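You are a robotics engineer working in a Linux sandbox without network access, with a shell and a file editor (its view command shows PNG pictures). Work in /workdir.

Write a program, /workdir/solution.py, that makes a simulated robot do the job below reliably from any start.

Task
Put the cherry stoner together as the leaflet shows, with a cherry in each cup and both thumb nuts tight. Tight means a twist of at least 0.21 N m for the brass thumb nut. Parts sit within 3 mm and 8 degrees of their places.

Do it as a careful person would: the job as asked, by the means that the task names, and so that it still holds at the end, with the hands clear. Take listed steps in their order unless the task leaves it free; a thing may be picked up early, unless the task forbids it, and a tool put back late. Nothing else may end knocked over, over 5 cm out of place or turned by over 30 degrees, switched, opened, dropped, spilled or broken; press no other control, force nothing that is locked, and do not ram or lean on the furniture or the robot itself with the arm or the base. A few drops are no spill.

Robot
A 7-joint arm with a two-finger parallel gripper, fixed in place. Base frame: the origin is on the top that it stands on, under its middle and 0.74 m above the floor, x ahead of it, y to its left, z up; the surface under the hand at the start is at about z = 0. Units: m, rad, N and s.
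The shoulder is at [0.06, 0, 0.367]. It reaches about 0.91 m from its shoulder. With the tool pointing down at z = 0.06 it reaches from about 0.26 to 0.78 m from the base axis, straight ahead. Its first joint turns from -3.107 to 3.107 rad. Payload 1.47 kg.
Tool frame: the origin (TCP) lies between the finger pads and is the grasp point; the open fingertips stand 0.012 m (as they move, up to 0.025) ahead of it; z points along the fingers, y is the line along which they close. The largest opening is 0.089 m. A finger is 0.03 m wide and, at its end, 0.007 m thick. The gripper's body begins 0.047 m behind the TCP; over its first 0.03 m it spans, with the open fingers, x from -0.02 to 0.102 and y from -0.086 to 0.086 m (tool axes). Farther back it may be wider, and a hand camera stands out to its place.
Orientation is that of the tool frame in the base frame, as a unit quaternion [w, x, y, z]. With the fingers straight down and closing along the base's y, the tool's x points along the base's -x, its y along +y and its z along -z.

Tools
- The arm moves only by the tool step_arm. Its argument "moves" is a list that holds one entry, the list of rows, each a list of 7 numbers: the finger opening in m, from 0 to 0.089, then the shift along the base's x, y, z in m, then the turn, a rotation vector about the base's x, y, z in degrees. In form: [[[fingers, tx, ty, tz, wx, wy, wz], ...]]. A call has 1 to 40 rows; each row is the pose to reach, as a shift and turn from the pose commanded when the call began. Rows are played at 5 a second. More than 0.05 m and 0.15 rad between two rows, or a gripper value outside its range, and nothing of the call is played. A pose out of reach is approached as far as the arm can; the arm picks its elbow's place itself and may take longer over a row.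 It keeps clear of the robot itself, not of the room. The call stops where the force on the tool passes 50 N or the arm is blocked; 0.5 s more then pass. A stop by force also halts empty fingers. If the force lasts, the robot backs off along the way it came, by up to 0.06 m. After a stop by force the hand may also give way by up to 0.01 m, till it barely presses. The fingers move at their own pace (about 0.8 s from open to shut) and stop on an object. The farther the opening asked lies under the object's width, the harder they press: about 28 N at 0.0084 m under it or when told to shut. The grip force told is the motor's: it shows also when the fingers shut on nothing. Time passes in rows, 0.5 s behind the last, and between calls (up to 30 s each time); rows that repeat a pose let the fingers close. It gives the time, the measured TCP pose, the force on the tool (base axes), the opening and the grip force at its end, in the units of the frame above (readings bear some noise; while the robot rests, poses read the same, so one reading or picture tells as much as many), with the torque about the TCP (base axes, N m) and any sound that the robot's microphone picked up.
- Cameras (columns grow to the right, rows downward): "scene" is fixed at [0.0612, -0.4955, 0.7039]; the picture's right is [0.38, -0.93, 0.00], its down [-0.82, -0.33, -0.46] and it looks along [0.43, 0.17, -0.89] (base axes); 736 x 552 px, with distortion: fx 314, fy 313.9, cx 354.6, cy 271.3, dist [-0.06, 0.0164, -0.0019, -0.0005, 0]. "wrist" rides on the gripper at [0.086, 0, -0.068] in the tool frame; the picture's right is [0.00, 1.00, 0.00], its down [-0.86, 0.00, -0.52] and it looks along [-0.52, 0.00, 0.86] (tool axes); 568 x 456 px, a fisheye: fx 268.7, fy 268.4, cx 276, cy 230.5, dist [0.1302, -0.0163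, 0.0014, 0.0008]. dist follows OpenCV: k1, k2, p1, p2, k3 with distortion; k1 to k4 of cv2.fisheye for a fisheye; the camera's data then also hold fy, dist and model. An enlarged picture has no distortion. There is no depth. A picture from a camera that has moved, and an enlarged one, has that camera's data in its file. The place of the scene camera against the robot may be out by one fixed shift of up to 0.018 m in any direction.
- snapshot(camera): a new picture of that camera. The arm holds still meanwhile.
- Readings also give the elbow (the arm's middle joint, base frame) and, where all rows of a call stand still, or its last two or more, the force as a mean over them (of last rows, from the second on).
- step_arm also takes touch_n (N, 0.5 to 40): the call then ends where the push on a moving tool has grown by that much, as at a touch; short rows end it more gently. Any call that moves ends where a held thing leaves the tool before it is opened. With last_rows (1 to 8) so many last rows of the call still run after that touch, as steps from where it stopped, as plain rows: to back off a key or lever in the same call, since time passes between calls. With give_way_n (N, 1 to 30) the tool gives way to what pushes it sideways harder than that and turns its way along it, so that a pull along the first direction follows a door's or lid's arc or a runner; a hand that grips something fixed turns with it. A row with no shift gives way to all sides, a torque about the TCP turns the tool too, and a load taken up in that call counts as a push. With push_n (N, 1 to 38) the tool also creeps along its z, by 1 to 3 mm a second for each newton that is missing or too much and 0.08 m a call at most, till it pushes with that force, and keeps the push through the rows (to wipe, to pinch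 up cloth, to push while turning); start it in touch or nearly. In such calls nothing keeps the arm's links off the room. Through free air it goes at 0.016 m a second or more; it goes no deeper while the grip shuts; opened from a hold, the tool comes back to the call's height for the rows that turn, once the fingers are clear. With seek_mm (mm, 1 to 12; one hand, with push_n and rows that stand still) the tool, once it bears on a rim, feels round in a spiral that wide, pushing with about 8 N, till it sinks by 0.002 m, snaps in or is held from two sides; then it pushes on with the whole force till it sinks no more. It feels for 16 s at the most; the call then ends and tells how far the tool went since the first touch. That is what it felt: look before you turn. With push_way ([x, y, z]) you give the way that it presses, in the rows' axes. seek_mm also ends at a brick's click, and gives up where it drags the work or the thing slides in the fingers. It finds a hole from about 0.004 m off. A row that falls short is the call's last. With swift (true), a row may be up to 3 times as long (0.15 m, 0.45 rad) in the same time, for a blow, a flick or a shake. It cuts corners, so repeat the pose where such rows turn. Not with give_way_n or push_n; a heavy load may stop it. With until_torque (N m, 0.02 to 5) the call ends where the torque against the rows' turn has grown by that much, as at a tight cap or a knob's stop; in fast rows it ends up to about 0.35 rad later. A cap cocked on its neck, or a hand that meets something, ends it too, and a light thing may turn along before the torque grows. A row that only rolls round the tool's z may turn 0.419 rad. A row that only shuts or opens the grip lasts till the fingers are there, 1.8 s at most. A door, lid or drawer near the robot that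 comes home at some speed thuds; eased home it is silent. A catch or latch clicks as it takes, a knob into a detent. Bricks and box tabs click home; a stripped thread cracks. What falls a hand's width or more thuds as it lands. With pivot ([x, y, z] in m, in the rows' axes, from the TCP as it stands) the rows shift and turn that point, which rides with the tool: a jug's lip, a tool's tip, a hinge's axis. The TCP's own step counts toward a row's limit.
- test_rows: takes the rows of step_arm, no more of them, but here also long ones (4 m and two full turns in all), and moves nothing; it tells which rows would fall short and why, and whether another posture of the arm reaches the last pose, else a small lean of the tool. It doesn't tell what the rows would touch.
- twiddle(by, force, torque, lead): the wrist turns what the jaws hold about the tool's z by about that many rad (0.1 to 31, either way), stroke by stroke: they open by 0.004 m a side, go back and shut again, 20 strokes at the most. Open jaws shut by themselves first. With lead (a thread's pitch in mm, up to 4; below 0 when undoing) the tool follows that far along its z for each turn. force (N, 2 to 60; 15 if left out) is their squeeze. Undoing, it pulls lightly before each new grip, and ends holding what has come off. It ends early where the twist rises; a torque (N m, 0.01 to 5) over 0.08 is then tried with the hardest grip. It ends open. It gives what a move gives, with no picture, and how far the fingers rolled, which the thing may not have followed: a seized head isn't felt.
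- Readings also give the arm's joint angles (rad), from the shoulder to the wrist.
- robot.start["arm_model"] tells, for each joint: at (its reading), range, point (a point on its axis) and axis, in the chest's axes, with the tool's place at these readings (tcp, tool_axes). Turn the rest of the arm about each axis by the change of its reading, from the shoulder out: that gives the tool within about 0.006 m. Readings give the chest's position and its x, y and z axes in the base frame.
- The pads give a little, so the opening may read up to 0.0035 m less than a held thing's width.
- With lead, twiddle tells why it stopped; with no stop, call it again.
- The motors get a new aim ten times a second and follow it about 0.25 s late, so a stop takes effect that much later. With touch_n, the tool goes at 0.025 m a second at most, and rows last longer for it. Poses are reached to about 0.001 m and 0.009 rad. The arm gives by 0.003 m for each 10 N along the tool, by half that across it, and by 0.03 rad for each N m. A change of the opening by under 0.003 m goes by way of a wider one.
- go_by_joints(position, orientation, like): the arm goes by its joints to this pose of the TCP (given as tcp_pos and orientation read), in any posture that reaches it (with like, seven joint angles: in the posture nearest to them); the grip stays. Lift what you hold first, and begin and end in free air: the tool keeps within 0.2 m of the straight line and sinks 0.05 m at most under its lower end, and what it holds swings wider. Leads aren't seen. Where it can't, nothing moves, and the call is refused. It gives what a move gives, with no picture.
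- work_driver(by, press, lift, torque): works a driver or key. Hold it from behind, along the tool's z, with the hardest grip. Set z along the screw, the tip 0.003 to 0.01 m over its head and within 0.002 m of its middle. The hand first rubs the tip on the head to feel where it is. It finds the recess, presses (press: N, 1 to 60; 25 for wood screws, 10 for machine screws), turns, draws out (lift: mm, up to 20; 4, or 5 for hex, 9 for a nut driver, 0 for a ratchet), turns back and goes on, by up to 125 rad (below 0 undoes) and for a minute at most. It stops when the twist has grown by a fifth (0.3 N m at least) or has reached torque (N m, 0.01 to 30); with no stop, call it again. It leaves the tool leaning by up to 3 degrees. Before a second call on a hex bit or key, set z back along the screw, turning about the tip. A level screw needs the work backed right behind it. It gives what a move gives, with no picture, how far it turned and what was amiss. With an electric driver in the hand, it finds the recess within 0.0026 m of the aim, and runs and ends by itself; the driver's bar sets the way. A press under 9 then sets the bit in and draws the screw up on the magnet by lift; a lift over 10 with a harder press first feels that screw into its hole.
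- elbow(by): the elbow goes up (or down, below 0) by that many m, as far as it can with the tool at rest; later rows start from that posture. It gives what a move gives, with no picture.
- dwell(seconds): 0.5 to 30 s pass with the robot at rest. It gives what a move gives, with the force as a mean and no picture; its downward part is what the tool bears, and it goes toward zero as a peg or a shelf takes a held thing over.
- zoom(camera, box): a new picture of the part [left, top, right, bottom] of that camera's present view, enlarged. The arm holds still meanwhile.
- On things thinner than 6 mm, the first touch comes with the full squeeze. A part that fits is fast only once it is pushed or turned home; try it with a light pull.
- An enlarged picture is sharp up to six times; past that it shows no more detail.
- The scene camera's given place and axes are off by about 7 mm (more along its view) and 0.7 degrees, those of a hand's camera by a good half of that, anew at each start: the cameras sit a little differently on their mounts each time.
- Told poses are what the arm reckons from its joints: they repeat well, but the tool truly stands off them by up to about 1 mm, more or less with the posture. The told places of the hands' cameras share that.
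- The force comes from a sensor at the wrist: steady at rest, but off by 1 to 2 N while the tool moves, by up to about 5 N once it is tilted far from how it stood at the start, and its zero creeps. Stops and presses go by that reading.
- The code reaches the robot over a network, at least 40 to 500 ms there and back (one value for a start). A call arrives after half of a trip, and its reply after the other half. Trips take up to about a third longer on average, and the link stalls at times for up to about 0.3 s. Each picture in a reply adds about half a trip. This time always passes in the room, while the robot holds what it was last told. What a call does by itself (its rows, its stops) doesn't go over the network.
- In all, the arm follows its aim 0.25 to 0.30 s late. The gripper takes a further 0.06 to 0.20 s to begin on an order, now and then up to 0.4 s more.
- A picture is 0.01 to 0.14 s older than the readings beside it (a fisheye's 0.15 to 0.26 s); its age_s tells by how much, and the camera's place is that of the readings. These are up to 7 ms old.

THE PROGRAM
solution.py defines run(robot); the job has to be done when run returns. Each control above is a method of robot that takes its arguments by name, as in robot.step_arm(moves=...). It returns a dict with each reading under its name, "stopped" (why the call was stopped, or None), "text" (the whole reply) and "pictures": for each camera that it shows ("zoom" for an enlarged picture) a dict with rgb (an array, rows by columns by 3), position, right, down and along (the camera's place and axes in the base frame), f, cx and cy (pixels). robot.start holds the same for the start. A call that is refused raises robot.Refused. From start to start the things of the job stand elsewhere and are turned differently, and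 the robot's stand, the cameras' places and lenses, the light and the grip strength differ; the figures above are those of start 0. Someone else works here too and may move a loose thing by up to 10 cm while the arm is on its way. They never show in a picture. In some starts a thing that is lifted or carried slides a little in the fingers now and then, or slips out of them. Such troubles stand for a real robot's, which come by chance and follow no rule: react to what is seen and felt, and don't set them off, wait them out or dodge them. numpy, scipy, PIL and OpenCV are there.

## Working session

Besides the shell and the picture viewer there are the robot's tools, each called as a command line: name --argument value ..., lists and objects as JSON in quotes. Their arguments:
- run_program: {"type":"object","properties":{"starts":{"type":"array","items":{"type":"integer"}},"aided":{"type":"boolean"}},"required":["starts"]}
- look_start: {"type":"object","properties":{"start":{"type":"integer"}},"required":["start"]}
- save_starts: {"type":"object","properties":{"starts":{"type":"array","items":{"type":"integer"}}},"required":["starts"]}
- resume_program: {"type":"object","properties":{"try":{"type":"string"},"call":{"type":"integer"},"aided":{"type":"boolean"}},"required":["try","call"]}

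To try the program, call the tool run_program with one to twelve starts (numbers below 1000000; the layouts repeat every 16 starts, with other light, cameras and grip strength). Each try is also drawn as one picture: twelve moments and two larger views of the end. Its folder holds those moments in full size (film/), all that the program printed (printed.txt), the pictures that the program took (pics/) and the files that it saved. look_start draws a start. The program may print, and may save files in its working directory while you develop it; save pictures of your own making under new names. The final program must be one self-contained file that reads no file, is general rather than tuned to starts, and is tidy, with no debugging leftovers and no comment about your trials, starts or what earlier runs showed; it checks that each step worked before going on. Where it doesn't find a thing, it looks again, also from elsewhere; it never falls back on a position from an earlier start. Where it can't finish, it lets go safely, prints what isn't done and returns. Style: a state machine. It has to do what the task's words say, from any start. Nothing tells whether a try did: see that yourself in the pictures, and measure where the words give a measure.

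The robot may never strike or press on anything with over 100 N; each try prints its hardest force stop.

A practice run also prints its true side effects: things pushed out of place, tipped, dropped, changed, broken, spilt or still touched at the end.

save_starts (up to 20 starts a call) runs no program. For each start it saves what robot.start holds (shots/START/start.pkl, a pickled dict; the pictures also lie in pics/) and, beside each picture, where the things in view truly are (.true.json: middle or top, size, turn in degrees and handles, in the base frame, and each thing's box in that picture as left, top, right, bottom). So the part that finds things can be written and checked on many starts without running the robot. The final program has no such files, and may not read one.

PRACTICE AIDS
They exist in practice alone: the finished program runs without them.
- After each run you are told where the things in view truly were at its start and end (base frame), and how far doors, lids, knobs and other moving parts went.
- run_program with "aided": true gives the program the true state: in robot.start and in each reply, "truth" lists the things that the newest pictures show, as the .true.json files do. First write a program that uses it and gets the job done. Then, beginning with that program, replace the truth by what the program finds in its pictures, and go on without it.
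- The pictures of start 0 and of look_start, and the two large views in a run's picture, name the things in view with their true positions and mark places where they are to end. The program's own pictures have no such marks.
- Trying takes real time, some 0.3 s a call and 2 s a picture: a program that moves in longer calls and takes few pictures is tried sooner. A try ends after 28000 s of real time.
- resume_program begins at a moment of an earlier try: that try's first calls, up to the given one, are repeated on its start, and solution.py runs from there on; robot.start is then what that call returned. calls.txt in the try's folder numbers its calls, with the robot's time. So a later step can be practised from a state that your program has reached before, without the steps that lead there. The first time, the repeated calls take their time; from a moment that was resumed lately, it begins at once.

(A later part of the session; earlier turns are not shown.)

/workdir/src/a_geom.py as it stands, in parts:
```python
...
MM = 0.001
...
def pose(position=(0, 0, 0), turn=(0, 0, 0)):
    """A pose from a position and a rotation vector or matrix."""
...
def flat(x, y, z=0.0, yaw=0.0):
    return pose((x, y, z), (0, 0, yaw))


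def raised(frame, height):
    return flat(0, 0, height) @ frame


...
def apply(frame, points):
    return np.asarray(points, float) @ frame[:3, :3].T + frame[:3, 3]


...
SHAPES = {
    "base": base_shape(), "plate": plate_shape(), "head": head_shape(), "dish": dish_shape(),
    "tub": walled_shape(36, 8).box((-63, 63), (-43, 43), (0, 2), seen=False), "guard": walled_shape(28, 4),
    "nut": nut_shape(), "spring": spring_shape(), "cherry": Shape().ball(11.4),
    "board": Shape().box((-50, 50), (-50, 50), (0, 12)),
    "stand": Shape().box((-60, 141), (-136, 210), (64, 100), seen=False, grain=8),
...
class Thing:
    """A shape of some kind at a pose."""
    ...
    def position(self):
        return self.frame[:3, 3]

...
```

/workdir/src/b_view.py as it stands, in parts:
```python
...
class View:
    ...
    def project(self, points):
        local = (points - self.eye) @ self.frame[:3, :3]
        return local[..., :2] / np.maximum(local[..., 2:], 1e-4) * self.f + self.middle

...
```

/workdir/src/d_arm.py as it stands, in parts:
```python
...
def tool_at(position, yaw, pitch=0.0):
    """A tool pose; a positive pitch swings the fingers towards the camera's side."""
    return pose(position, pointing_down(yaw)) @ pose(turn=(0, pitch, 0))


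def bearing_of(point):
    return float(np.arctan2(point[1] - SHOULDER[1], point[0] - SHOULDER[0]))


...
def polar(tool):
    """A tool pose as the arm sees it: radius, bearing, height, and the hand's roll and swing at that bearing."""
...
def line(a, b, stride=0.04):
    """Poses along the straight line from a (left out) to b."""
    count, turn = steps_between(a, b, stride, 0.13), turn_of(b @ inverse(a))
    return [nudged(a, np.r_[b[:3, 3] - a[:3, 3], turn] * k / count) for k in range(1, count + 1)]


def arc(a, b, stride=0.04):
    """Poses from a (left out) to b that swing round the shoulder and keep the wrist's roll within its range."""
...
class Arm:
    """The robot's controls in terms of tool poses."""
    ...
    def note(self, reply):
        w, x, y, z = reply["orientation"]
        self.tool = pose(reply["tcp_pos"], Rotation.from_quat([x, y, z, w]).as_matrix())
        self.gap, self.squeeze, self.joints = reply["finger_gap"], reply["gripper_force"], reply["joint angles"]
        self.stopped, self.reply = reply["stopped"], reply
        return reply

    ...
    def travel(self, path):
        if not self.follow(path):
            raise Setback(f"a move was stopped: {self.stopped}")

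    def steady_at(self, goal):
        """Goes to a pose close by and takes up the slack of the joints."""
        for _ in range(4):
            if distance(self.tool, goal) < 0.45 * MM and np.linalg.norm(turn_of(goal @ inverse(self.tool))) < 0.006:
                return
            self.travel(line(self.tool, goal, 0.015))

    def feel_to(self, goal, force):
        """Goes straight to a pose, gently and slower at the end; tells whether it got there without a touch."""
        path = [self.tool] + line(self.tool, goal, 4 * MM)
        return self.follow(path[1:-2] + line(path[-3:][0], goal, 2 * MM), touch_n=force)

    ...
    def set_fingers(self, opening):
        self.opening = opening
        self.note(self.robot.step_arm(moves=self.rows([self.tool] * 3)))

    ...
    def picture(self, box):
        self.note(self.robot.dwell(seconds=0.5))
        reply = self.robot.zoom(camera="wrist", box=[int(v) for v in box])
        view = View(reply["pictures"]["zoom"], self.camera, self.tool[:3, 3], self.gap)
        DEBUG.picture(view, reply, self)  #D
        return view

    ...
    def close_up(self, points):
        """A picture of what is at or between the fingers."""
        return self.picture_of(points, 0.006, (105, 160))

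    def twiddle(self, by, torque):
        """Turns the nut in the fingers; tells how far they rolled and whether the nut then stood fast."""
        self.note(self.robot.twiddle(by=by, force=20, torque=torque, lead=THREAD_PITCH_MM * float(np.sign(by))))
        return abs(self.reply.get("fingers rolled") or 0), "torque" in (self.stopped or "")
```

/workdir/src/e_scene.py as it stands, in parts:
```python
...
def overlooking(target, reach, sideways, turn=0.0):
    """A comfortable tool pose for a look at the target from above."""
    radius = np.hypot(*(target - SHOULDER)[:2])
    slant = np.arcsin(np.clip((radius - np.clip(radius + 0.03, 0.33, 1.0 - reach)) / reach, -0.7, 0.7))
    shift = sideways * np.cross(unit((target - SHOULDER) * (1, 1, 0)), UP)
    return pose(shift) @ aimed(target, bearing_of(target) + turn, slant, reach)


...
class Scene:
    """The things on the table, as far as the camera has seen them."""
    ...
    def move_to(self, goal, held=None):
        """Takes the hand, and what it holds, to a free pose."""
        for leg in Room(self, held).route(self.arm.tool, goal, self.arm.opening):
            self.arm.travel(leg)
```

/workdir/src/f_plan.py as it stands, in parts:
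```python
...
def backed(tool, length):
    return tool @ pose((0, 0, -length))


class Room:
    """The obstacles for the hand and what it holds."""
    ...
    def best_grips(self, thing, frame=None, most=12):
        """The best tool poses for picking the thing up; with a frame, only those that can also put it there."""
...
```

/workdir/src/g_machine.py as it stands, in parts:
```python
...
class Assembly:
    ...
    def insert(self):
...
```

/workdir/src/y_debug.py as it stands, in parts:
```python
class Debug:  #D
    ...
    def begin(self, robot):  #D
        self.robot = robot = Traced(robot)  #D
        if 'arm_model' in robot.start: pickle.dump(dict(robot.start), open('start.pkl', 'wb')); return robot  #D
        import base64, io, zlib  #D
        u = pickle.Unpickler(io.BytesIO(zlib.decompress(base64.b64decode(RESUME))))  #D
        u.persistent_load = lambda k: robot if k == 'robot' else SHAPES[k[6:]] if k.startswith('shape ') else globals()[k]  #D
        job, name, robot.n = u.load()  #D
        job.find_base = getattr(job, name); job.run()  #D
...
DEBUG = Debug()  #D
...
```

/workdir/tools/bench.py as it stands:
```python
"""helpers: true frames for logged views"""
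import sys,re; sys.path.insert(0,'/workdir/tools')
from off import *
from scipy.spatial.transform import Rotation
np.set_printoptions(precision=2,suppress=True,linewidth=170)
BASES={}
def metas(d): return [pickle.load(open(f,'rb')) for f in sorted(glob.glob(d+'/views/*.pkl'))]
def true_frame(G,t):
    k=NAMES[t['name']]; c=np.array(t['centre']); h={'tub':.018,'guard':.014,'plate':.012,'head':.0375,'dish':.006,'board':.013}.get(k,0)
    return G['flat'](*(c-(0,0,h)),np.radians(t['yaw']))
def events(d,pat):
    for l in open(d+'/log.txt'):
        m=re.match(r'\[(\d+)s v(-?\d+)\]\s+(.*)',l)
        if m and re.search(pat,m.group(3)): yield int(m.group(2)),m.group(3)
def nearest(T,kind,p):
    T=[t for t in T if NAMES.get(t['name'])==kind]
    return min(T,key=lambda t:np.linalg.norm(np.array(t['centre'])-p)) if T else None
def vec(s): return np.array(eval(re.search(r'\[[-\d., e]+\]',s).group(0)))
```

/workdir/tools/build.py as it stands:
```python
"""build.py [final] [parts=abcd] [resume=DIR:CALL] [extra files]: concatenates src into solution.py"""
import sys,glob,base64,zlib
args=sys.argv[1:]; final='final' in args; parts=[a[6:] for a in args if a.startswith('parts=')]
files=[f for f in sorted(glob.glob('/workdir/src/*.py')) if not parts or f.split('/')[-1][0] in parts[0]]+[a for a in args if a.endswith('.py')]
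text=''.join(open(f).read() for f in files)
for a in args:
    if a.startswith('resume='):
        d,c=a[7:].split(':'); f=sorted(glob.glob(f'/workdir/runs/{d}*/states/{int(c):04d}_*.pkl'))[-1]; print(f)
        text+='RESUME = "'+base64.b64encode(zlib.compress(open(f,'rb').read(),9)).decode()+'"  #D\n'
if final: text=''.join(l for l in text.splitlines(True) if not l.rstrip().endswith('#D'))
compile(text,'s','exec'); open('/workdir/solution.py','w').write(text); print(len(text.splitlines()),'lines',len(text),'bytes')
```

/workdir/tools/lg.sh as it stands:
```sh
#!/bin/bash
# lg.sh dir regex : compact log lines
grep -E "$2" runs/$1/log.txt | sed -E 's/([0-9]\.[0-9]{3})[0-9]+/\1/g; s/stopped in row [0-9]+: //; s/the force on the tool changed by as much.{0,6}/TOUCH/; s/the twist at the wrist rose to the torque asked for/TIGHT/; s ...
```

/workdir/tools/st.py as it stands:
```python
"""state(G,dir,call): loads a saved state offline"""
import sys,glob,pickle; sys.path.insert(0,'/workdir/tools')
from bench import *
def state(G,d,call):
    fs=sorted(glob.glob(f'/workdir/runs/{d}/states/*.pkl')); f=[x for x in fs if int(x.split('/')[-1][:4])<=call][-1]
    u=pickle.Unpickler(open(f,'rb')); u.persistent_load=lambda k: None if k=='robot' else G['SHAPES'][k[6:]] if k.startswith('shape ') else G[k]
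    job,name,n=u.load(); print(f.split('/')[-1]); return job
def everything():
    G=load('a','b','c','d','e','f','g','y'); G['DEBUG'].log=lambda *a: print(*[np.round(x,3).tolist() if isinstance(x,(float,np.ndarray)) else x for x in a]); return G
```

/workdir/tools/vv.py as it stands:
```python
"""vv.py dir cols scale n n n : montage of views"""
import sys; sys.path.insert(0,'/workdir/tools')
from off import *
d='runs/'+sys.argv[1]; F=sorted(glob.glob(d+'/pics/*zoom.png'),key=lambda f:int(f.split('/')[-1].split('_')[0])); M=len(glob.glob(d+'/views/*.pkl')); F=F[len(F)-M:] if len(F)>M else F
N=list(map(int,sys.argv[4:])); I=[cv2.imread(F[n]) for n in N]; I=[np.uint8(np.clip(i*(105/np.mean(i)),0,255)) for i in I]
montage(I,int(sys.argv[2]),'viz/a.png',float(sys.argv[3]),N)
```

View /workdir/viz/a.png

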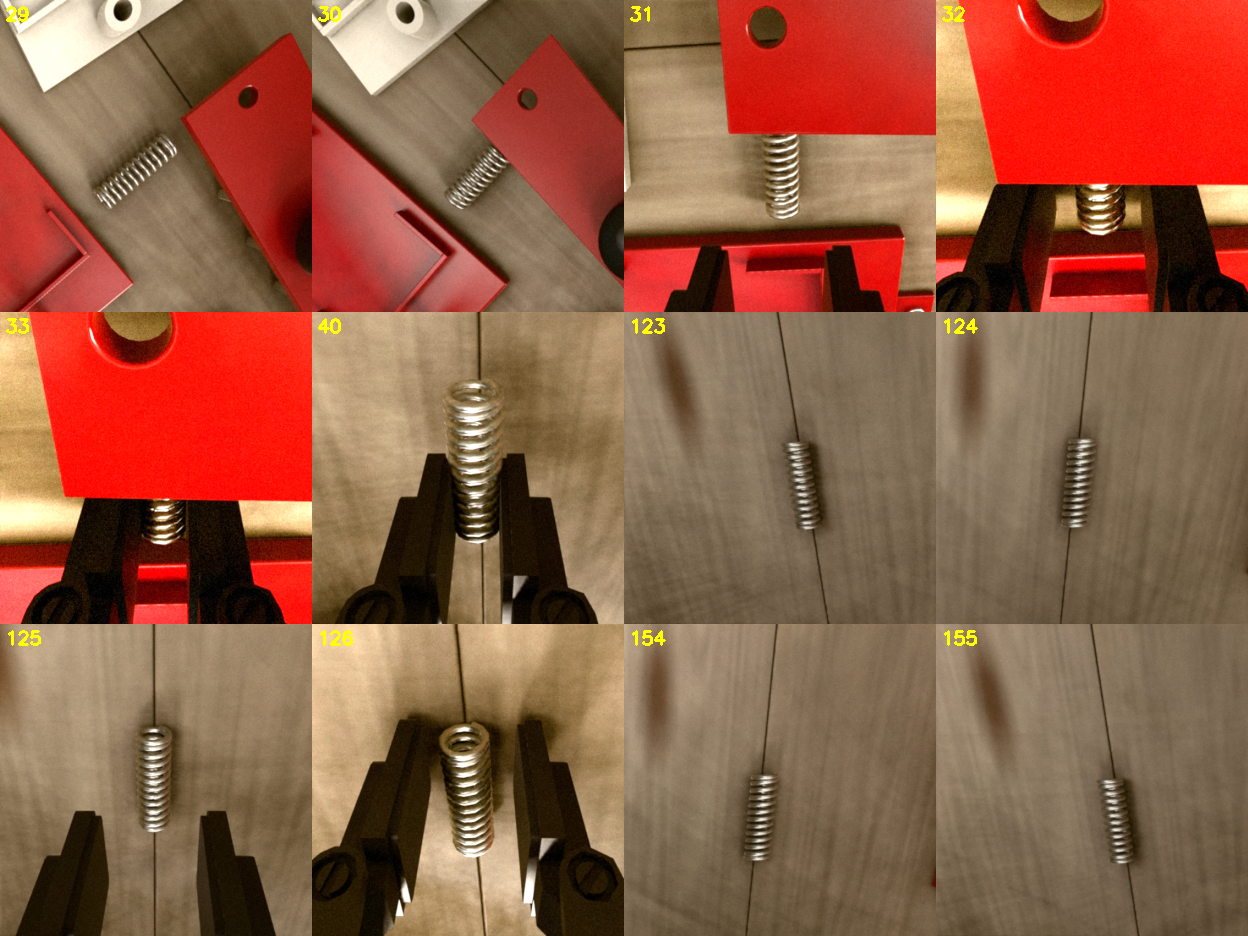

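```bash
cd /workdir && tools/lg.sh 021_start51 '.' 150 | grep -v '> \(plan\|grasp\|lift\|reach\|release\|choose\|recover\)' | awk '{s=substr($1,2)+0; if((s>=120&&s<=240)||(s>=880&&s<=1100)) print}' | grep -v 'cand'
```

```text
[124s v28] fit nut [0.703] [0.405,-0.203,0.017] ERR[-0.2,0.2,-0.5] lean 0.0/0
[124s v28] grip [0.403,-0.534,0.041,-0.260,0.112,0.421] gap 0.005 slot False
[128s v29] confirm 0.873 [0.254,0.123,0.0] ERR[0.0,0.4,-0.5] lean 0.0/0
[137s v30] confirm 0.770 [-0.537,0.735,0.0] ERR[-0.5,1.1,-0.5] lean 0.0/0
[142s v30] shut 29.5 28.0
[143s v31] confirm 0.892 [0.398,0.346,0.0] ERR[-0.1,0.4,-0.5] lean 0.0/1
[146s v31] > carry nut False call 107
[146s v31] seat [0.363,-0.133,0.031,0.128,-0.056,0.434] slot False top 0.146
[153s v32] hold 65 0.971 0.970 [0.002,0.024,-0.017] [0.0,-0.0,-0.0] ERR[-0.4,0.5,-0.8] lean 0.7/1 29.5 28.4
[153s v32] > put_down nut False call 113
[159s v32] lowered [0.093,0.426,-0.300] [0.5,0.4,0.1] [-0.06,0.09,0.03] TOUCH2
[162s v32] > locate spring False call 120
[170s v34] fit spring [0.546] [0.378,-0.312,0.007] ERR[-0.3,-0.1,0.5] lean 90.0/90
[170s v34] grip [0.455,-0.795,0.027,-0.786,0.0,-0.0] gap 0.008 slot False
[174s v35] confirm 0.720 [0.206,-0.521,-0.0] ERR[-0.1,-0.6,0.5] lean 90.0/90
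[179s v36] confirm 0.927 [0.000,-0.400,0.0] ERR[-0.1,-1.0,0.5] lean 90.0/90
[185s v36] shut 14.8 21.2
[186s v37] confirm 1.0 [-0.055,-0.274,-0.0] ERR[-0.1,-1.3,0.5] lean 90.0/90
[189s v37] > carry spring False call 141
[189s v37] seat [0.481,-0.100,0.026,-1.466,-0.000,-0.0] slot False top 0.141
[196s v38] hold 12 1.0 0.888 [2.445,-0.097,9.816] [0.2,3.7,0.0] ERR[0.3,-0.7,0.6] lean 89.6/90 14.4 20.5
[196s v38] > put_down spring False call 147
[200s v38] lowered [0.299,-0.281,0.3] [0.6,0.1,-0.2] [0.0,0.07,0.0] TOUCH4
[203s v38] > locate tub True call 151
[210s v40] fit tub [0.546,0.496,0.108] [0.689,-0.198,0.0] ERR[-0.4,-0.5,0.0] lean 0.0/0 yaw -0.3
[210s v40] SETBACK locate tub the tub is not where it was seen [0.599,-0.274,0.258]
[224s v44] found tub [0.689,-0.198,-0.0] ERR[-1.0,-0.4,-0.0] lean 0.0/0 yaw -0.5
[224s v44] > locate tub True call 170
[230s v46] fit tub [0.546,0.506,0.088] [0.689,-0.198,-0.0] ERR[-1.0,-0.4,-0.0] lean 0.0/0 yaw -0.5
[230s v46] SETBACK locate tub the tub is not where it was seen [0.659,-0.084,0.258]
[887s v140] sits spring True seated 0.816 free 0.985 [-1.561,-0.355,-2.488] 0.456 ERR[-0.8,-0.7,-2.6] lean 0.5/180
[887s v140] > locate spring True call 698
[895s v142] fit spring [0.683] [0.002,-0.371,0.024] ERR[-1.9,-0.3,-0.1] lean 0.0/0
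[895s v142] grip [0.375,-1.725,0.054,0.523,-0.0,-0.0] gap 0.004 slot True
[898s v143] confirm 0.902 [1.542,-0.090,-0.0] ERR[-0.3,-0.4,-0.1] lean 0.0/0
[908s v144] confirm 0.957 [-0.054,1.297,-0.0] ERR[-0.4,0.9,-0.1] lean 0.0/0
[913s v144] shut 15.7 18.8
[914s v145] confirm 0.963 [-0.516,-0.203,0.0] ERR[-0.9,0.7,-0.1] lean 0.0/0
[917s v145] > carry spring True call 723
[917s v145] seat [0.518,-0.447,0.124,0.035,-0.000,0.005] slot True top 0.209
[922s v145] SETBACK carry spring a move was stopped: the held thing left the tool
[936s v149] fit board [0.858] [0.127,-0.401,0.0] ERR[-0.9,-1.4,-7.0] lean 0.0/0 yaw 0.1
[936s v149] fit head [0.761] [0.314,-0.396,0.0] ERR[-0.2,-0.9,-0.5] lean 0.0/0 yaw -0.2
[936s v149] found spring [0.207,-0.407,0.024] ERR[9.9,-0.1,-4.1] lean 0.0/32
[939s v149] > locate spring True call 740
[944s v151] fit spring [0.462] [0.199,-0.407,0.024] ERR[1.8,-0.4,-4.1] lean 0.0/32
[944s v151] grip [0.432,-1.227,0.058,-1.845,-0.588,0.165] gap 0.000 slot True
[951s v152] confirm 0.926 [-0.027,0.267,-0.0] ERR[1.7,-0.1,-4.1] lean 0.0/32
[957s v153] confirm 0.711 [-0.164,0.293,0.0] ERR[1.6,0.2,-4.1] lean 0.0/32
[963s v153] shut 14.8 27.2
[964s v154] confirm 0.772 [0.100,-0.029,-0.0] ERR[1.7,0.1,-4.1] lean 0.0/32
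[967s v154] > carry spring True call 761
[967s v154] seat [0.513,-0.447,0.128,-0.003,-0.002,-0.608] slot True top 0.213
[978s v155] hold 28 0.75 0.636 [-0.259,0.407,-10.226] [-0.5,-0.2,0.0] ERR[0.9,-0.7,1.4] lean 0.7/31 14.8 28.8
[978s v155] > insert spring True call 767
[984s v155] lowered [0.405,0.267,60.099] [2.3,-0.1,0.8] [-0.08,0.08,-0.04] TOUCH8
[990s v155] seek [16.605,-8.232,30.499] it sank and bears again,or is held from two sides
[991s v155] lowered [16.905,-9.732,28.299] [3.1,-0.8,0.2] [-0.09,0.09,-0.06] TOUCH8
[998s v155] seek [19.605,-9.732,-29.300] it sank and bears again,or is held from two sides
[998s v155] lowered [19.605,-9.732,-29.300] [1.4,0.5,-0.1] [-0.11,0.13,-0.08] it sank and bears again,or is held from t 14.8
[1000s v155] > check spring True call 777
[1010s v157] sits spring False seated 0.269 free 0.407 [3.231,-2.629,-5.200] 2.981 ERR[-51.0,51.7,82.7] lean 3.0/90
[1010s v157] SETBACK check spring the spring does not sit right [0.441,-0.293,0.308]
[1013s v157] > locate spring True call 786
[1018s v159] fit spring [0.494] [0.530,-0.226,0.076] ERR[-51.1,52.9,69.9] lean 0.0/90
[1018s v159] grip [0.522,-0.447,0.106,-0.0,-0.0,0.0] gap 0.008 slot True
[1023s v160] confirm 0.463 [1.386,0.224,-0.0] ERR[-49.8,53.1,69.9] lean 0.0/90
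[1033s v161] confirm 0.391 [-0.090,-0.230,-0.0] ERR[-49.8,52.9,69.9] lean 0.0/90
[1038s v161] shut 10.1 0.3
[1038s v161] SETBACK grasp spring the fingers did not close on the spring alone [0.532,-0.225,0.106]
[1045s v161] > locate spring True call 812
[1052s v163] fit spring [0.414] [0.531,-0.223,0.076] ERR[-50.9,55.4,69.9] lean 0.0/90
[1052s v163] grip [0.521,-0.443,0.106,0.261,0.0,-0.0] gap 0.007 slot True
[1056s v164] confirm 0.441 [1.019,-0.748,-0.0] ERR[-49.9,54.7,69.9] lean 0.0/90
[1066s v165] confirm 0.370 [0.289,-0.683,-0.0] ERR[-49.6,54.0,69.9] lean 0.0/90
[1072s v165] shut 9.5 0.1
[1072s v165] SETBACK grasp spring the fingers did not close on the spring alone [0.532,-0.225,0.106]
[1077s v165] > locate spring True call 838
[1084s v167] fit spring [0.437] [0.531,-0.227,0.076] ERR[-50.9,51.4,69.9] lean 0.0/90
[1084s v167] grip [0.523,-0.45,0.106,0.0,0.0,0.0] gap 0.008 slot True
[1088s v168] confirm 0.422 [0.709,0.172,-0.0] ERR[-50.2,51.6,69.9] lean 0.0/90
[1094s v169] confirm 0.448 [-0.035,-0.362,0.0] ERR[-50.3,51.3,69.9] lean 0.0/90
[1096s v169] shut 9.5 0.1
[1096s v169] SETBACK grasp spring the fingers did not close on the spring alone [0.531,-0.227,0.106]
```

```bash
cd /workdir && python tools/vv.py 021_start51 4 0.55 145 146 151 152 153 154 155 156 157 160 161 165
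```

```text
(no output)
```

View /workdir/viz/a.png

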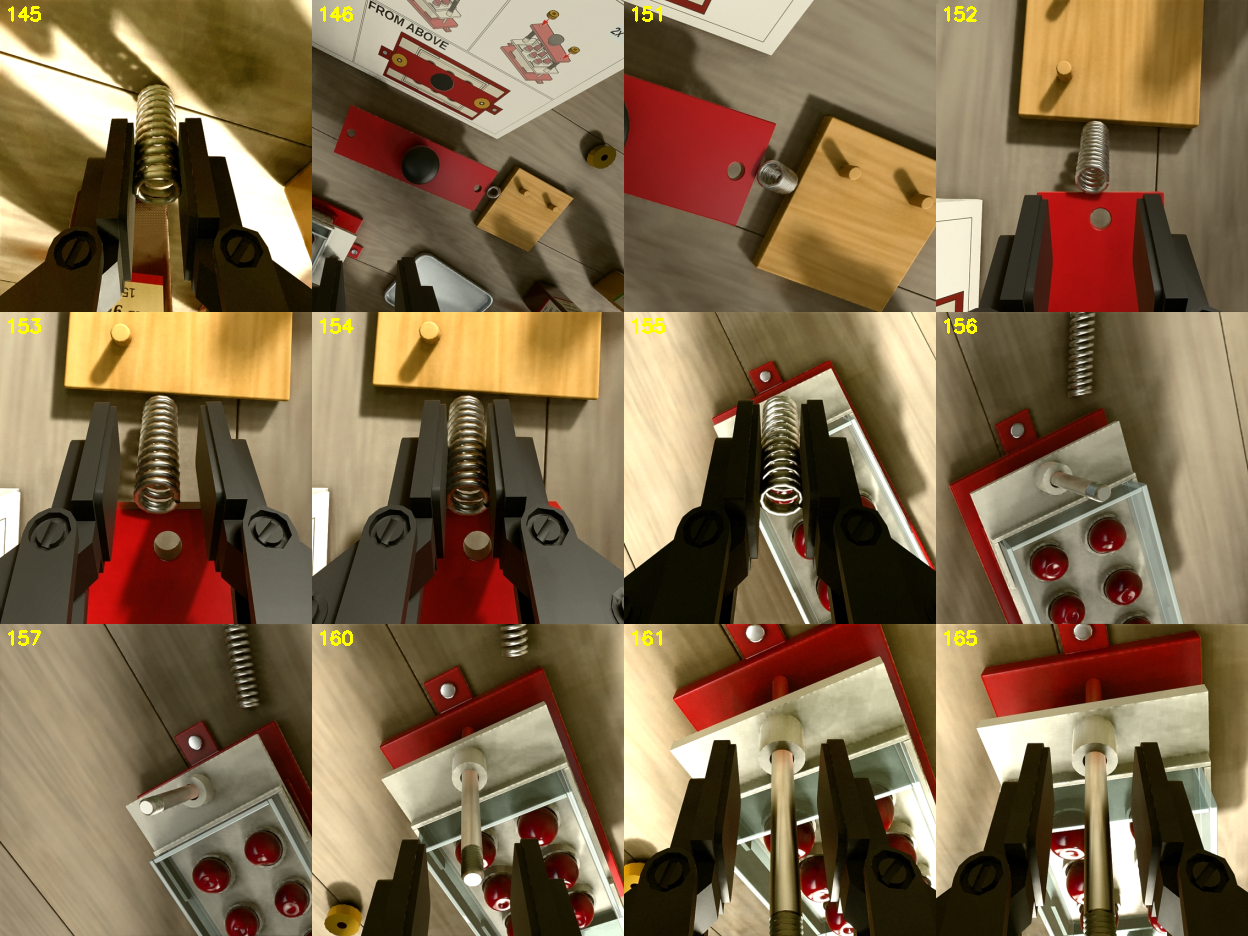

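```bash
cd /workdir && tools/lg.sh 021_start52 'nut|twiddle' 150 | grep -v '> \(plan\|grasp\|lift\|reach\|release\|choose\|recover\)' | head -44; tools/lg.sh 021_start56 '.' 150 | grep -v '> \(plan\|grasp\|lift\|reach\|release\|choose\|recover\)' | awk '{s=substr($1,2)+0; if((s>=195&&s<=300)) print}'; tools/lg.sh 021_start56 'twiddle|sits nut|sits head' 140; tools/lg.sh 021_start62 'twiddle|sits nut|sits head' 140
```

```text
[85s v26] cand nut 1.0 0.631 [0.235,-0.443,0.007] 0.0 True
[85s v26] cand nut 0.998 0.676 [0.366,-0.292,0.007] 0.0 False
[85s v26] cand nut 0.613 0.452 [-0.199,-0.188,0.007] 0.0 True
[85s v26] cand nut 0.526 0.514 [-0.172,-0.225,0.007] 0.0 True
[85s v26] cand nut 0.484 0.487 [-0.084,-0.353,0.007] 0.0 True
[85s v26] cand nut 0.482 0.406 [-0.170,-0.259,0.007] 0.0 True
[85s v26] cand nut 0.469 0.415 [-0.244,-0.226,0.007] 0.0 True
[85s v26] cand nut 0.450 0.552 [-0.196,-0.261,0.007] 0.0 True
[85s v26] cand nut 0.387 0.526 [-0.090,-0.375,0.007] 0.0 True
[85s v26] cand nut 0.379 0.456 [-0.198,-0.246,0.007] 0.0 True
[85s v26] cand nut 0.358 0.655 [-0.177,-0.257,0.006] 1.213 False
[85s v26] found nut [0.235,-0.443,0.007] ERR[0.5,-1.1,-0.5] lean 0.0/0
[85s v26] found nut [-0.199,-0.188,0.007] ERR[-434.2,253.9,-0.5] lean 0.0/0
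[754s v122] > locate nut True call 599
[762s v124] fit nut [0.703] [0.234,-0.442,0.007] ERR[-0.4,-0.1,-0.5] lean 0.0/0
[778s v127] > carry nut True call 617
[784s v128] > insert nut True call 623
[790s v128] > tighten nut True call 628
[853s v128] twiddle 0.07 18.326 None [-0.122,-0.461,14.6] [-0.394,0.0,-0.267,2.606,0.016,0.541,2.621]
[914s v128] twiddle 0.07 15.708 None [-0.422,-0.161,11.1] [-0.333,0.005,-0.325,2.618,0.012,0.511,2.623]
[948s v128] twiddle 0.07 3.194 TIGHT [-0.322,-0.261,10.1] [-0.34,0.007,-0.319,2.62,0.019,0.506,0.017]
[971s v128] twiddle back -4.503 None 0.044
[974s v128] > check nut True call 634
[981s v130] sits nut True seated 0.52 free 0.653 [0.239,-0.464,2.231] 2.947 ERR[0.1,-0.4,1.2] lean 2.9/0
[981s v130] > locate nut True call 640
[990s v132] fit nut [0.327] [-0.199,-0.188,0.007] ERR[-551.2,36.9,-128.5] lean 0.0/0
[990s v132] SETBACK locate nut the nut is not where it was seen [-0.218,-0.079,0.256]
[1003s v136] cand nut 0.588 0.430 [-0.115,-0.365,0.007] 0.0 True
[1003s v136] cand nut 0.475 0.419 [-0.089,-0.349,0.007] 0.0 True
[1003s v136] cand nut 0.332 0.362 [-0.235,-0.222,0.007] 0.0 True
[1003s v136] found nut [-0.115,-0.365,0.007] ERR[-481.4,-73.4,-1.5] lean 0.0/18
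[1005s v136] > locate nut True call 660
[1012s v138] fit nut [0.408] [-0.113,-0.366,0.007] ERR[-479.3,-74.5,-1.5] lean 0.0/18
[1012s v138] SETBACK plan nut there is no way to grip the nut [-0.004,-0.365,0.255]
[1015s v138] > locate nut True call 668
[1021s v140] fit nut [0.460] [-0.113,-0.366,0.007] ERR[-479.7,-74.4,-1.5] lean 0.0/18
[1021s v140] SETBACK plan nut there is no way to grip the nut [-0.182,-0.280,0.256]
[1024s v140] > locate nut True call 676
[1029s v142] fit nut [0.412] [-0.113,-0.366,0.007] ERR[-479.6,-74.5,-1.5] lean 0.0/18
[1029s v142] SETBACK plan nut there is no way to grip the nut [-0.002,-0.365,0.255]
[1031s v142] > locate nut True call 683
[1036s v144] fit nut [0.399] [-0.113,-0.366,0.007] ERR[-479.3,-74.4,-1.5] lean 0.0/18
[1036s v144] SETBACK plan nut there is no way to grip the nut [-0.183,-0.280,0.256]
[1038s v144] > locate nut True call 690
[201s v38] confirm 0.907 [0.294,0.301,0.0] ERR[0.9,0.3,0.0] lean 0.0/0 yaw -0.1
[207s v38] shut 22.8 22.1
[208s v39] confirm 0.974 [0.301,-0.310,0.0] ERR[0.2,-0.0,0.0] lean 0.0/0 yaw -0.4
[211s v39] > carry plate True call 153
[211s v39] seat [0.485,-0.481,0.077,-1.092,-0.000,-0.000] slot True top 0.186
[215s v39] SETBACK carry plate a move was stopped: the held thing left the tool
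[234s v43] cand plate 0.964 0.726 [0.529,-0.326,0.006] 0.063 True
[234s v43] found plate [0.529,-0.326,0.006] ERR[-0.1,0.1,0.8] lean 3.7/7 yaw 0.3
[236s v43] > locate plate True call 171
[241s v45] fit plate [0.684,0.549,0.142] [0.529,-0.326,0.007] ERR[0.0,-0.3,1.0] lean 4.3/7 yaw 0.2
[241s v45] grip [0.573,-0.610,0.038,-0.852,0.057,0.048] gap 0.008 slot True
[246s v46] confirm 0.668 [-0.191,-0.461,-0.0] ERR[-0.2,-0.8,1.0] lean 4.3/7 yaw 0.2
[256s v47] confirm 0.594 [0.757,-0.052,-0.0] ERR[0.6,-0.9,1.0] lean 4.3/7 yaw 0.2
[261s v47] shut 22.8 22.7
[262s v48] confirm 0.583 [0.121,-0.098,-0.0] ERR[0.7,0.0,1.0] lean 4.3/7 yaw -0.1
[269s v48] > carry plate True call 196
[269s v48] seat [0.484,-0.480,0.077,-1.092,0.002,0.001] slot True top 0.193
[275s v49] hold 35 0.916 0.99 [-0.771,-0.500,0.944] [-0.4,-1.3,-0.0] ERR[-0.0,-0.6,1.2] lean 0.1/2 yaw -0.2 22.8 22.8
[275s v49] > insert plate True call 202
[278s v49] lowered [0.258,-0.238,78.236] [2.6,-2.4,-5.6] [-0.01,-0.1,0.1] TOUCH8
[291s v49] seek [-1.441,-0.838,1.136] 
[292s v49] lowered [-1.341,-0.938,1.136] [0.1,0.4,1.1] [-0.05,0.08,0.02] TOUCH8
[295s v49] > check plate True call 207
[936s v138] sits head True seated 0.836 free 0.942 [0.568,0.853,0.875] 0.215 ERR[0.4,0.4,0.9] lean 0.2/0 yaw -0.2
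[1096s v150] twiddle 0.07 19.199 None [-0.341,-0.285,15.5] [0.757,0.459,-1.311,2.428,0.71,0.716,3.065]
[1158s v150] twiddle 0.07 15.533 None [0.158,-0.585,11.9] [0.6,0.307,-1.147,2.447,0.485,0.62,3.063]
[1192s v150] twiddle 0.07 3.578 TIGHT [0.058,-0.585,11.0] [0.185,0.169,-0.747,2.461,0.192,0.569,1.299]
[1216s v150] twiddle back -4.503 None 0.044
[1226s v152] sits nut True seated 0.664 free 0.692 [-0.208,-0.01,1.446] 3.134 ERR[-0.7,0.4,-1.0] lean 0.0/0
[1332s v158] twiddle 0.3 18.85 None [-0.040,-0.459,14.6] [0.276,0.709,-0.806,1.806,0.656,0.909,2.831]
[1393s v158] twiddle 0.3 15.708 None [-0.140,-0.559,11.4] [0.237,0.684,-0.75,1.819,0.609,0.869,2.864]
[1426s v158] twiddle 0.3 3.56 TIGHT [-0.440,0.040,10.6] [-0.131,0.552,-0.311,1.845,0.241,0.77,0.74]
[1438s v158] twiddle 0.3 0.017 TIGHT [-1.040,1.240,10.4] [-0.122,0.552,-0.318,1.847,0.239,0.771,0.763]
[1448s v160] sits nut True seated 0.705 free 0.848 [0.036,0.155,1.01] 0.680 ERR[-0.0,0.4,1.0] lean 0.7/0
[1486s v162] twiddle 0.3 2.827 TIGHT [0.258,-0.985,10.7] [-0.482,0.126,-0.098,2.463,0.017,0.559,0.133]
[1498s v162] twiddle 0.3 0 TIGHT [0.358,-1.085,10.4] [-0.476,0.127,-0.103,2.461,0.021,0.559,0.152]
[1507s v164] sits nut True seated 0.651 free 0.846 [0.063,-0.127,0.991] 1.101 ERR[0.0,0.6,1.0] lean 1.1/0
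[1591s v166] twiddle 0.3 8.273 TIGHT [-1.240,-0.859,12.9] [-0.454,0.538,0.047,1.82,-0.035,0.801,-0.637]
[1614s v166] twiddle 0.3 1.012 TIGHT [0.159,-0.559,12.2] [-0.269,0.548,-0.159,1.817,0.122,0.801,0.354]
[1623s v168] sits nut True seated 0.727 free 0.728 [0.22,0.436,0.601] 1.895 ERR[0.2,0.6,-0.0] lean 0.0/0
[1654s v170] twiddle 0.3 0.017 TIGHT [-0.241,-0.685,11.8] [-0.356,0.129,-0.227,2.452,0.073,0.579,0.093]
[1666s v170] twiddle 0.3 0 TIGHT [-0.241,-0.585,10.9] [-0.351,0.131,-0.229,2.454,0.065,0.576,0.11]
[1675s v172] sits nut True seated 0.825 free 0.883 [0.017,-0.004,0.427] 0.909 ERR[-0.1,0.6,-0.0] lean 0.0/0
[1681s v174] sits head True seated 0.838 free 0.954 [1.051,0.918,0.655] 0.072 ERR[0.9,0.4,0.7] lean 0.1/0 yaw -0.2
[1681s v174] sits nut True seated 0.924 free 0.965 [0.399,-0.047,0.618] 0.355 ERR[0.0,0.6,-0.0] lean 0.0/0
[1681s v174] sits nut True seated 0.630 free 0.744 [-0.035,-0.072,1.372] 1.987 ERR[-0.1,0.2,1.4] lean 2.0/0
[891s v141] sits head True seated 0.898 free 0.855 [0.472,0.849,0.556] 0.222 ERR[-0.1,-0.4,-0.0] lean 0.0/0 yaw 0.2
[997s v147] twiddle 0.07 18.326 None [0.17,0.722,16.7] [-0.508,-0.005,-0.145,2.604,-0.017,0.55,2.684]
[1058s v147] twiddle 0.07 15.708 None [0.17,0.222,12.7] [-0.36,0.01,-0.3,2.601,0.026,0.541,2.655]
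[1094s v147] twiddle 0.07 3.648 TIGHT [0.47,-0.077,11.4] [-0.361,0.016,-0.297,2.601,0.017,0.538,0.115]
[1117s v147] twiddle back -4.503 None 0.044
[1127s v149] sits nut True seated 0.635 free 0.918 [-0.114,0.134,1.301] 1.329 ERR[-0.4,-0.4,0.3] lean 1.3/0
[1240s v156] twiddle 0.3 19.024 None [-0.029,0.234,15.2] [0.323,0.548,-0.815,2.042,0.574,0.757,3.039]
[1301s v156] twiddle 0.3 15.708 None [-0.229,0.434,11.8] [0.358,0.578,-0.853,2.042,0.634,0.764,3.016]
[1334s v156] twiddle 0.3 3.63 TIGHT [-0.329,0.734,10.4] [-0.225,0.408,-0.227,2.061,0.131,0.665,-0.024]
[1406s v156] twiddle 0.3 14.19 TIGHT [0.170,0.334,10.7] [-0.122,0.419,-0.33,2.066,0.183,0.658,0.588]
[1415s v158] sits nut True seated 0.709 free 0.761 [-0.067,-0.157,-0.047] 1.871 ERR[-0.2,-0.5,-0.0] lean 0.0/0
[1462s v160] twiddle 0.3 3.56 TIGHT [0.37,0.022,11.4] [-0.494,0.019,-0.168,2.594,0.033,0.55,-0.093]
[1536s v160] twiddle 0.3 15.429 TIGHT [0.87,0.322,10.1] [-0.37,0.019,-0.286,2.601,0.023,0.536,-0.365]
[1545s v162] sits nut True seated 0.838 free 0.843 [-0.272,0.285,0.195] 1.095 ERR[-0.5,-0.3,-0.0] lean 0.0/0
[1583s v164] twiddle 0.3 1.065 TIGHT [0.170,0.934,10.4] [-0.41,0.412,-0.038,2.039,0.026,0.695,1.14]
[1626s v164] twiddle 0.3 3.299 TIGHT [0.670,-0.365,10.0] [-0.227,0.426,-0.23,2.033,0.145,0.7,0.332]
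[1636s v166] sits nut True seated 0.803 free 0.820 [0.019,-0.082,0.440] 0.767 ERR[-0.2,-0.4,0.0] lean 0.0/0
[1663s v168] twiddle 0.3 0.017 TIGHT [-0.23,1.422,10.7] [-0.333,0.007,-0.319,2.616,-0.007,0.515,0.152]
[1676s v168] twiddle 0.3 0.506 TIGHT [-0.73,1.922,10.4] [-0.33,0.007,-0.323,2.62,-0.002,0.515,0.681]
[1686s v170] sits nut True seated 0.803 free 0.784 [-0.170,0.155,0.012] 0.544 ERR[-0.4,-0.4,-0.0] lean 0.0/0
[1693s v172] sits head True seated 0.971 free 0.971 [0.251,0.798,0.322] 0.105 ERR[-0.1,-0.7,0.0] lean 0.0/0 yaw 0.1
[1693s v172] sits nut True seated 0.958 free 0.970 [0.140,0.106,0.215] 0.928 ERR[-0.2,-0.4,-0.0] lean 0.0/0
[1693s v172] sits nut True seated 0.848 free 0.901 [0.136,0.196,0.063] 1.380 ERR[-0.2,-0.2,-0.0] lean 0.0/0
```

```bash
cd /workdir
cat > /tmp/a.py <<'EOF'
import sys; sys.path.insert(0,'/workdir/tools')
from st import *
M=metas('runs/021_start49')
for n in (60,61,62,64,77,78,110,122):
    print(n,[(t['size'],t['tilt']) for t in M[n]['truth'] if 'ripe' in t['name']])
print([t for t in M[61]['truth'] if 'ripe' in t['name']][0])
M=metas('runs/021_start62'); print([t for t in M[-1]['truth'] if 'nut' in t['name']][0])
EOF
python /tmp/a.py; grep twiddle runs/021_start62/trace.txt | cut -c1-220; tail -5 runs/021_start62/calls.txt
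```

```text
60 [([0.024, 0.023, 0.02], 8), ([0.024, 0.023, 0.02], 8), ([0.024, 0.023, 0.02], 8), ([0.024, 0.023, 0.02], 8), ([0.024, 0.023, 0.02], 8), ([0.024, 0.023, 0.02], 8)]
61 [([0.024, 0.023, 0.02], 8), ([0.024, 0.023, 0.02], 8), ([0.024, 0.023, 0.02], 8), ([0.024, 0.023, 0.02], 8), ([0.024, 0.023, 0.02], 8), ([0.024, 0.023, 0.02], 8)]
62 [([0.024, 0.023, 0.02], 8), ([0.024, 0.023, 0.02], 8), ([0.024, 0.023, 0.02], 8), ([0.024, 0.023, 0.02], 8), ([0.024, 0.023, 0.02], 8), ([0.024, 0.023, 0.02], 8)]
64 [([0.024, 0.023, 0.02], 8), ([0.024, 0.023, 0.02], 8), ([0.024, 0.023, 0.02], 8), ([0.024, 0.023, 0.02], 21), ([0.024, 0.023, 0.02], 8), ([0.024, 0.023, 0.02], 8)]
77 [([0.024, 0.023, 0.02], 19), ([0.024, 0.023, 0.02], 8), ([0.024, 0.023, 0.02], 8), ([0.024, 0.023, 0.02], 21), ([0.024, 0.023, 0.02], 8), ([0.024, 0.023, 0.02], 8)]
78 [([0.024, 0.023, 0.02], 19), ([0.024, 0.023, 0.02], 8), ([0.024, 0.023, 0.02], 8), ([0.024, 0.023, 0.02], 21), ([0.024, 0.023, 0.02], 8), ([0.024, 0.023, 0.02], 8)]
110 [([0.024, 0.023, 0.02], 19), ([0.024, 0.023, 0.02], 13), ([0.024, 0.023, 0.02], 12), ([0.024, 0.023, 0.02], 21), ([0.024, 0.023, 0.02], 32), ([0.024, 0.023, 0.02], 4)]
122 [([0.024, 0.023, 0.02], 21), ([0.024, 0.023, 0.02], 13), ([0.024, 0.023, 0.02], 11), ([0.024, 0.023, 0.02], 20), ([0.024, 0.023, 0.02], 32), ([0.024, 0.023, 0.02], 4)]
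{'name': 'ripe cherry', 'centre': [0.336, -0.068, 0.014], 'size': [0.024, 0.023, 0.02], 'yaw': -135.0, 'tilt': 8, 'foot_top_z': [0.002, 0.026]}
{'name': 'brass thumb nut', 'centre': [0.528, -0.225, 0.135], 'size': [0.03, 0.03, 0.015], 'yaw': -63.0, 'tilt': 0, 'foot_top_z': [0.128, 0.143]}
735 twiddle   {'by': 25,'force': 20,'torque': 0.07,'lead': 1.25} -> 997s [351.9,-224.8,159.7] F[-0.1,1.0,-0.2] T[-0.15,-0.03,0.01] gap 44.4 0.0N  
736 twiddle   {'by': 25,'force': 20,'torque': 0.07,'lead': 1.25} -> 1058s [351.9,-225.3,155.7] F[0.4,0.5,-0.3] T[-0.08,0.03,0.02] gap 44.4 0.1N  
737 twiddle   {'by': 25,'force': 20,'torque': 0.07,'lead': 1.25} -> 1094s [352.2,-225.6,154.4] F[0.5,0.8,-0.1] T[-0.11,0.07,0.01] gap 44.1 0.0N the twist at the wrist rose to the torque asked for 
738 twiddle   {'by': -4.5,'force': 20,'torque': 0.3,'lead': -1.25} -> 1117s [351.8,-225.5,154.8] F[0.1,0.4,0.1] T[-0.06,0.01,0.01] gap 44.1 0.1N  
788 twiddle   {'by': 25,'force': 20,'torque': 0.3,'lead': 1.25} -> 1240s [527.7,-225.1,158.2] F[0.0,0.6,-0.6] T[-0.09,-0.01,0.0] gap 44.1 0.0N  
789 twiddle   {'by': 25,'force': 20,'torque': 0.3,'lead': 1.25} -> 1301s [527.5,-224.9,154.8] F[0.0,0.4,-0.2] T[-0.05,0.01,-0.01] gap 44.1 0.1N  
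790 twiddle   {'by': 25,'force': 20,'torque': 0.3,'lead': 1.25} -> 1334s [527.4,-224.6,153.4] F[0.0,0.8,-0.1] T[-0.11,0.01,-0.01] gap 44.1 0.0N the twist at the wrist rose to the torque asked for 
791 twiddle   {'by': 25,'force': 20,'torque': 0.3,'lead': 1.25} -> 1406s [527.9,-225.0,153.7] F[-0.1,0.4,-0.4] T[-0.05,-0.02,0.0] gap 44.4 0.0N the twist at the wrist rose to the torque asked for 
817 twiddle   {'by': 25,'force': 20,'torque': 0.3,'lead': 1.25} -> 1462s [352.1,-225.5,154.4] F[-0.1,0.6,-0.1] T[-0.08,-0.02,0.0] gap 45.3 0.1N the twist at the wrist rose to the torque asked for 
818 twiddle   {'by': 25,'force': 20,'torque': 0.3,'lead': 1.25} -> 1536s [352.6,-225.2,153.1] F[0.0,0.6,-0.1] T[-0.07,0.01,-0.01] gap 44.4 0.0N the twist at the wrist rose to the torque asked for 
840 twiddle   {'by': 25,'force': 20,'torque': 0.3,'lead': 1.25} -> 1583s [527.9,-224.4,153.4] F[0.3,0.7,0.2] T[-0.09,0.04,-0.01] gap 44.1 0.1N the twist at the wrist rose to the torque asked for 
841 twiddle   {'by': 25,'force': 20,'torque': 0.3,'lead': 1.25} -> 1626s [528.4,-225.7,153.0] F[-0.1,0.8,0.1] T[-0.1,0.0,-0.02] gap 44.1 0.1N the twist at the wrist rose to the torque asked for 
862 twiddle   {'by': 25,'force': 20,'torque': 0.3,'lead': 1.25} -> 1663s [351.5,-224.1,153.7] F[0.1,1.0,-0.1] T[-0.13,0.01,-0.01] gap 44.1 0.1N the twist at the wrist rose to the torque asked for 
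863 twiddle   {'by': 25,'force': 20,'torque': 0.3,'lead': 1.25} -> 1676s [351.0,-223.6,153.4] F[-0.3,0.8,0.0] T[-0.12,-0.03,0.0] gap 44.4 0.0N the twist at the wrist rose to the torque asked for 
874 1690.1 s dwell
875 1690.2 s zoom
876 1692.2 s step_arm
877 1693.3 s dwell
878 1693.5 s zoom
```

```bash
cd /workdir && cat > tools/x_ch.py <<'EOF'
def run(robot):
    robot = DEBUG.begin(robot); arm = Arm(robot); S = Scene(arm); L = DEBUG.log
    T = robot.start['truth'] + robot.snapshot(camera='scene')['truth']
    c0 = np.array(robot.start['tcp_pos']); key = min(BASES, key=lambda k: min(np.linalg.norm(np.array(t['centre'][:2]) - k) for t in T if 'plate' in t['name']))
    dish, nut, post = BASES[key]
    S.base = Thing('base', flat(*post[2:4], 0, post[4])); S.fixed += [S.base, Thing('dish', flat(*dish[:2], 0, np.radians(dish[2])))]
    arm.travel(line(arm.tool, raised(arm.tool, -0.05)))
    S.move_to(overlooking(np.array([*dish[:2], 0]), 0.38, 0)); arm.picture((126, 0, 426, 300))
    C = [Thing('cherry', pose(t['centre'])) for t in DEBUG.last_truth if 'ripe' in t['name']]; S.loose += C
    def rows(seq, wiggle=0):
        t = arm.reply['t']; arm.opening = seq[-1] * MM
        arm.note(robot.step_arm(moves=[[[o * MM, 0, 0, wiggle * MM * (k % 2), 0, 0, 0] for k, o in enumerate(seq)]]))
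        return f"{seq[-1]:.1f}:{arm.gap * 1e3:.1f}/{arm.squeeze}N/{arm.reply['t'] - t:.1f}s{'!' if arm.stopped else ''}"
    def width(c):
        v = arm.close_up(c.cloud); r = v.image[..., 0] - v.image[..., 1] > 0.45; u = np.round(v.project(c.position[None])[0]).astype(int)
        lab = ndimage.label(ndimage.binary_fill_holes(r))[0]; m = lab == lab[u[1], u[0]]
        return round(float(np.sort(m.sum(1))[-8] * np.linalg.norm(v.eye - c.position) / v.f * 1e3), 1)
    ramp_ = list(np.arange(30.5, 20.9, -0.5))
    L('air', rows([31] * 3), rows(ramp_), rows([31] * 3), rows(ramp_, 0.3), rows([31] * 3), rows([22.4] * 3), rows([21.6] * 3), rows([20.8]), rows([31] * 3), rows([20.8]), rows([31] * 3), rows([26.5, 23.4, 20.3]))
    plans = [lambda: [rows([20.3] * 3)], lambda: [rows(ramp_ + [21] * 2)], lambda: [rows(ramp_ + [21] * 2, 0.3)],
             lambda: [rows([25.6] * 3), rows([22.4] * 3), rows([21.6] * 3)], lambda: [rows([22.4] * 3), rows([31] * 3), rows([21.4] * 3)], lambda: [rows([26.5] * 3), rows([23.4] * 3), rows([20.3] * 3)]]
    for k, (c, plan) in enumerate(zip(C, plans)):
        g = Room(S, without=[c]).best_grips(c, None, 1)[0]; arm.opening = 31 * MM
        S.move_to(backed(g, 0.06)); arm.feel_to(g, 4); arm.steady_at(g); out = [width(c)]
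        for _ in range(4):
            out += plan(); rows([31] * 3); out.append(width(c))
        L('plan', k, *out); arm.travel(line(arm.tool, backed(g, 0.06)))
    arm.travel(line(arm.tool, raised(arm.tool, 0.15))); arm.opening = 42 * MM
    def go(p, z): 
        t = tool_at((*p, z), bearing_of(np.array(p))); arm.travel(arc(arm.tool, raised(t, arm.tool[2, 3] - z), 0.03)); return t
    t = go(nut, 0.0273); arm.feel_to(t, 4); arm.steady_at(t); arm.set_fingers(0.018); arm.travel(line(arm.tool, raised(t, 0.2)))
    t = go(post[:2], 0.18); arm.travel(line(arm.tool, t)); arm.steady_at(t); arm.feel_to(raised(t, -0.02), 4); L('on post', arm.tool[:3, 3], arm.gap, arm.squeeze)
    def yaw():
        arm.close_up(apply(arm.tool, SHAPES['nut'].cloud + (0, 0, 0.02))); return [(t['yaw'], t['centre'][2]) for t in DEBUG.last_truth if 'nut' in t['name'] and t['centre'][2] > 0.1]
    def twist(by, torque, step):
        arm.opening = 0.0; n = int(abs(by) / step)
        r = arm.note(robot.step_arm(moves=[[[0, 0, 0, 0, 0, 0, -float(np.degrees(by)) * k / n] for k in range(1, n + 1)]], until_torque=torque))
        a = r['torque'][2]; s = (arm.stopped or '')[:50]; d = arm.note(robot.dwell(seconds=0.5))
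        return f"twist {by} {torque}: T {a} then {d['torque'][2]} roll {np.degrees(polar(arm.tool)[3]):.1f} {s} nut {yaw()}"
    for _ in range(5):
        rolled, fast = arm.twiddle(25, 0.07); L('twiddle', rolled, fast, arm.tool[2, 3], yaw())
        if fast: break
    L(arm.reply['text'][:900])
    arm.travel(arc(arm.tool, tool_at(arm.tool[:3, 3], bearing_of(arm.tool[:3, 3]) + 1.0))); arm.set_fingers(0.0); L('shut', arm.gap, arm.squeeze, arm.reply['torque'], yaw())
    for torque in (0.1, 0.1, 0.1, 0.1): L(twist(0.6, torque, 0.03))
    L(twist(0.3, 1.0, 0.03))
    arm.set_fingers(0.042); L(arm.reply['torque'], yaw()); arm.set_fingers(0.0)
    for torque in (0.1, 0.1, 0.1, 0.1): L(twist(-0.3, torque, 0.03))
    for _ in range(2): L('twiddle', arm.twiddle(25, 0.3), yaw(), arm.reply['t'])
    arm.travel(arc(arm.tool, tool_at(arm.tool[:3, 3], bearing_of(arm.tool[:3, 3])))); arm.set_fingers(0.0); L('shut', arm.gap, arm.squeeze, arm.reply['torque'], yaw())
    for torque in (0.1, 0.1, 0.1, 0.1): L(twist(0.3, torque, 0.03))
    arm.set_fingers(0.042); arm.travel(line(arm.tool, raised(arm.tool, 0.05)))
BASES = {(0.621, 0.082): ((0.283, -0.085, -135), (0.412, -0.277), (0.3728, 0.0545, 0.435, 0.1167, np.pi / 4)),
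         (0.629, -0.385): ((0.211, -0.166, 153), (0.064, -0.412), (0.402, -0.225, 0.49, -0.225, 0)),
         (0.542, -0.39): ((0.179, -0.264, 173), (0.29, -0.448), (0.528, -0.225, 0.44, -0.225, 0))}
EOF
grep -h ' base ' runs/021_start49/log.txt | head -2; python tools/build.py tools/x_ch.py
```

```text
[55s v10] base 0.7557 [0.4348, 0.1167, -0.0] 44.923 [4.1861, -1.8668, 9.999, 8.9135, -1.9143, 1.298]
1830 lines 98984 bytes
```

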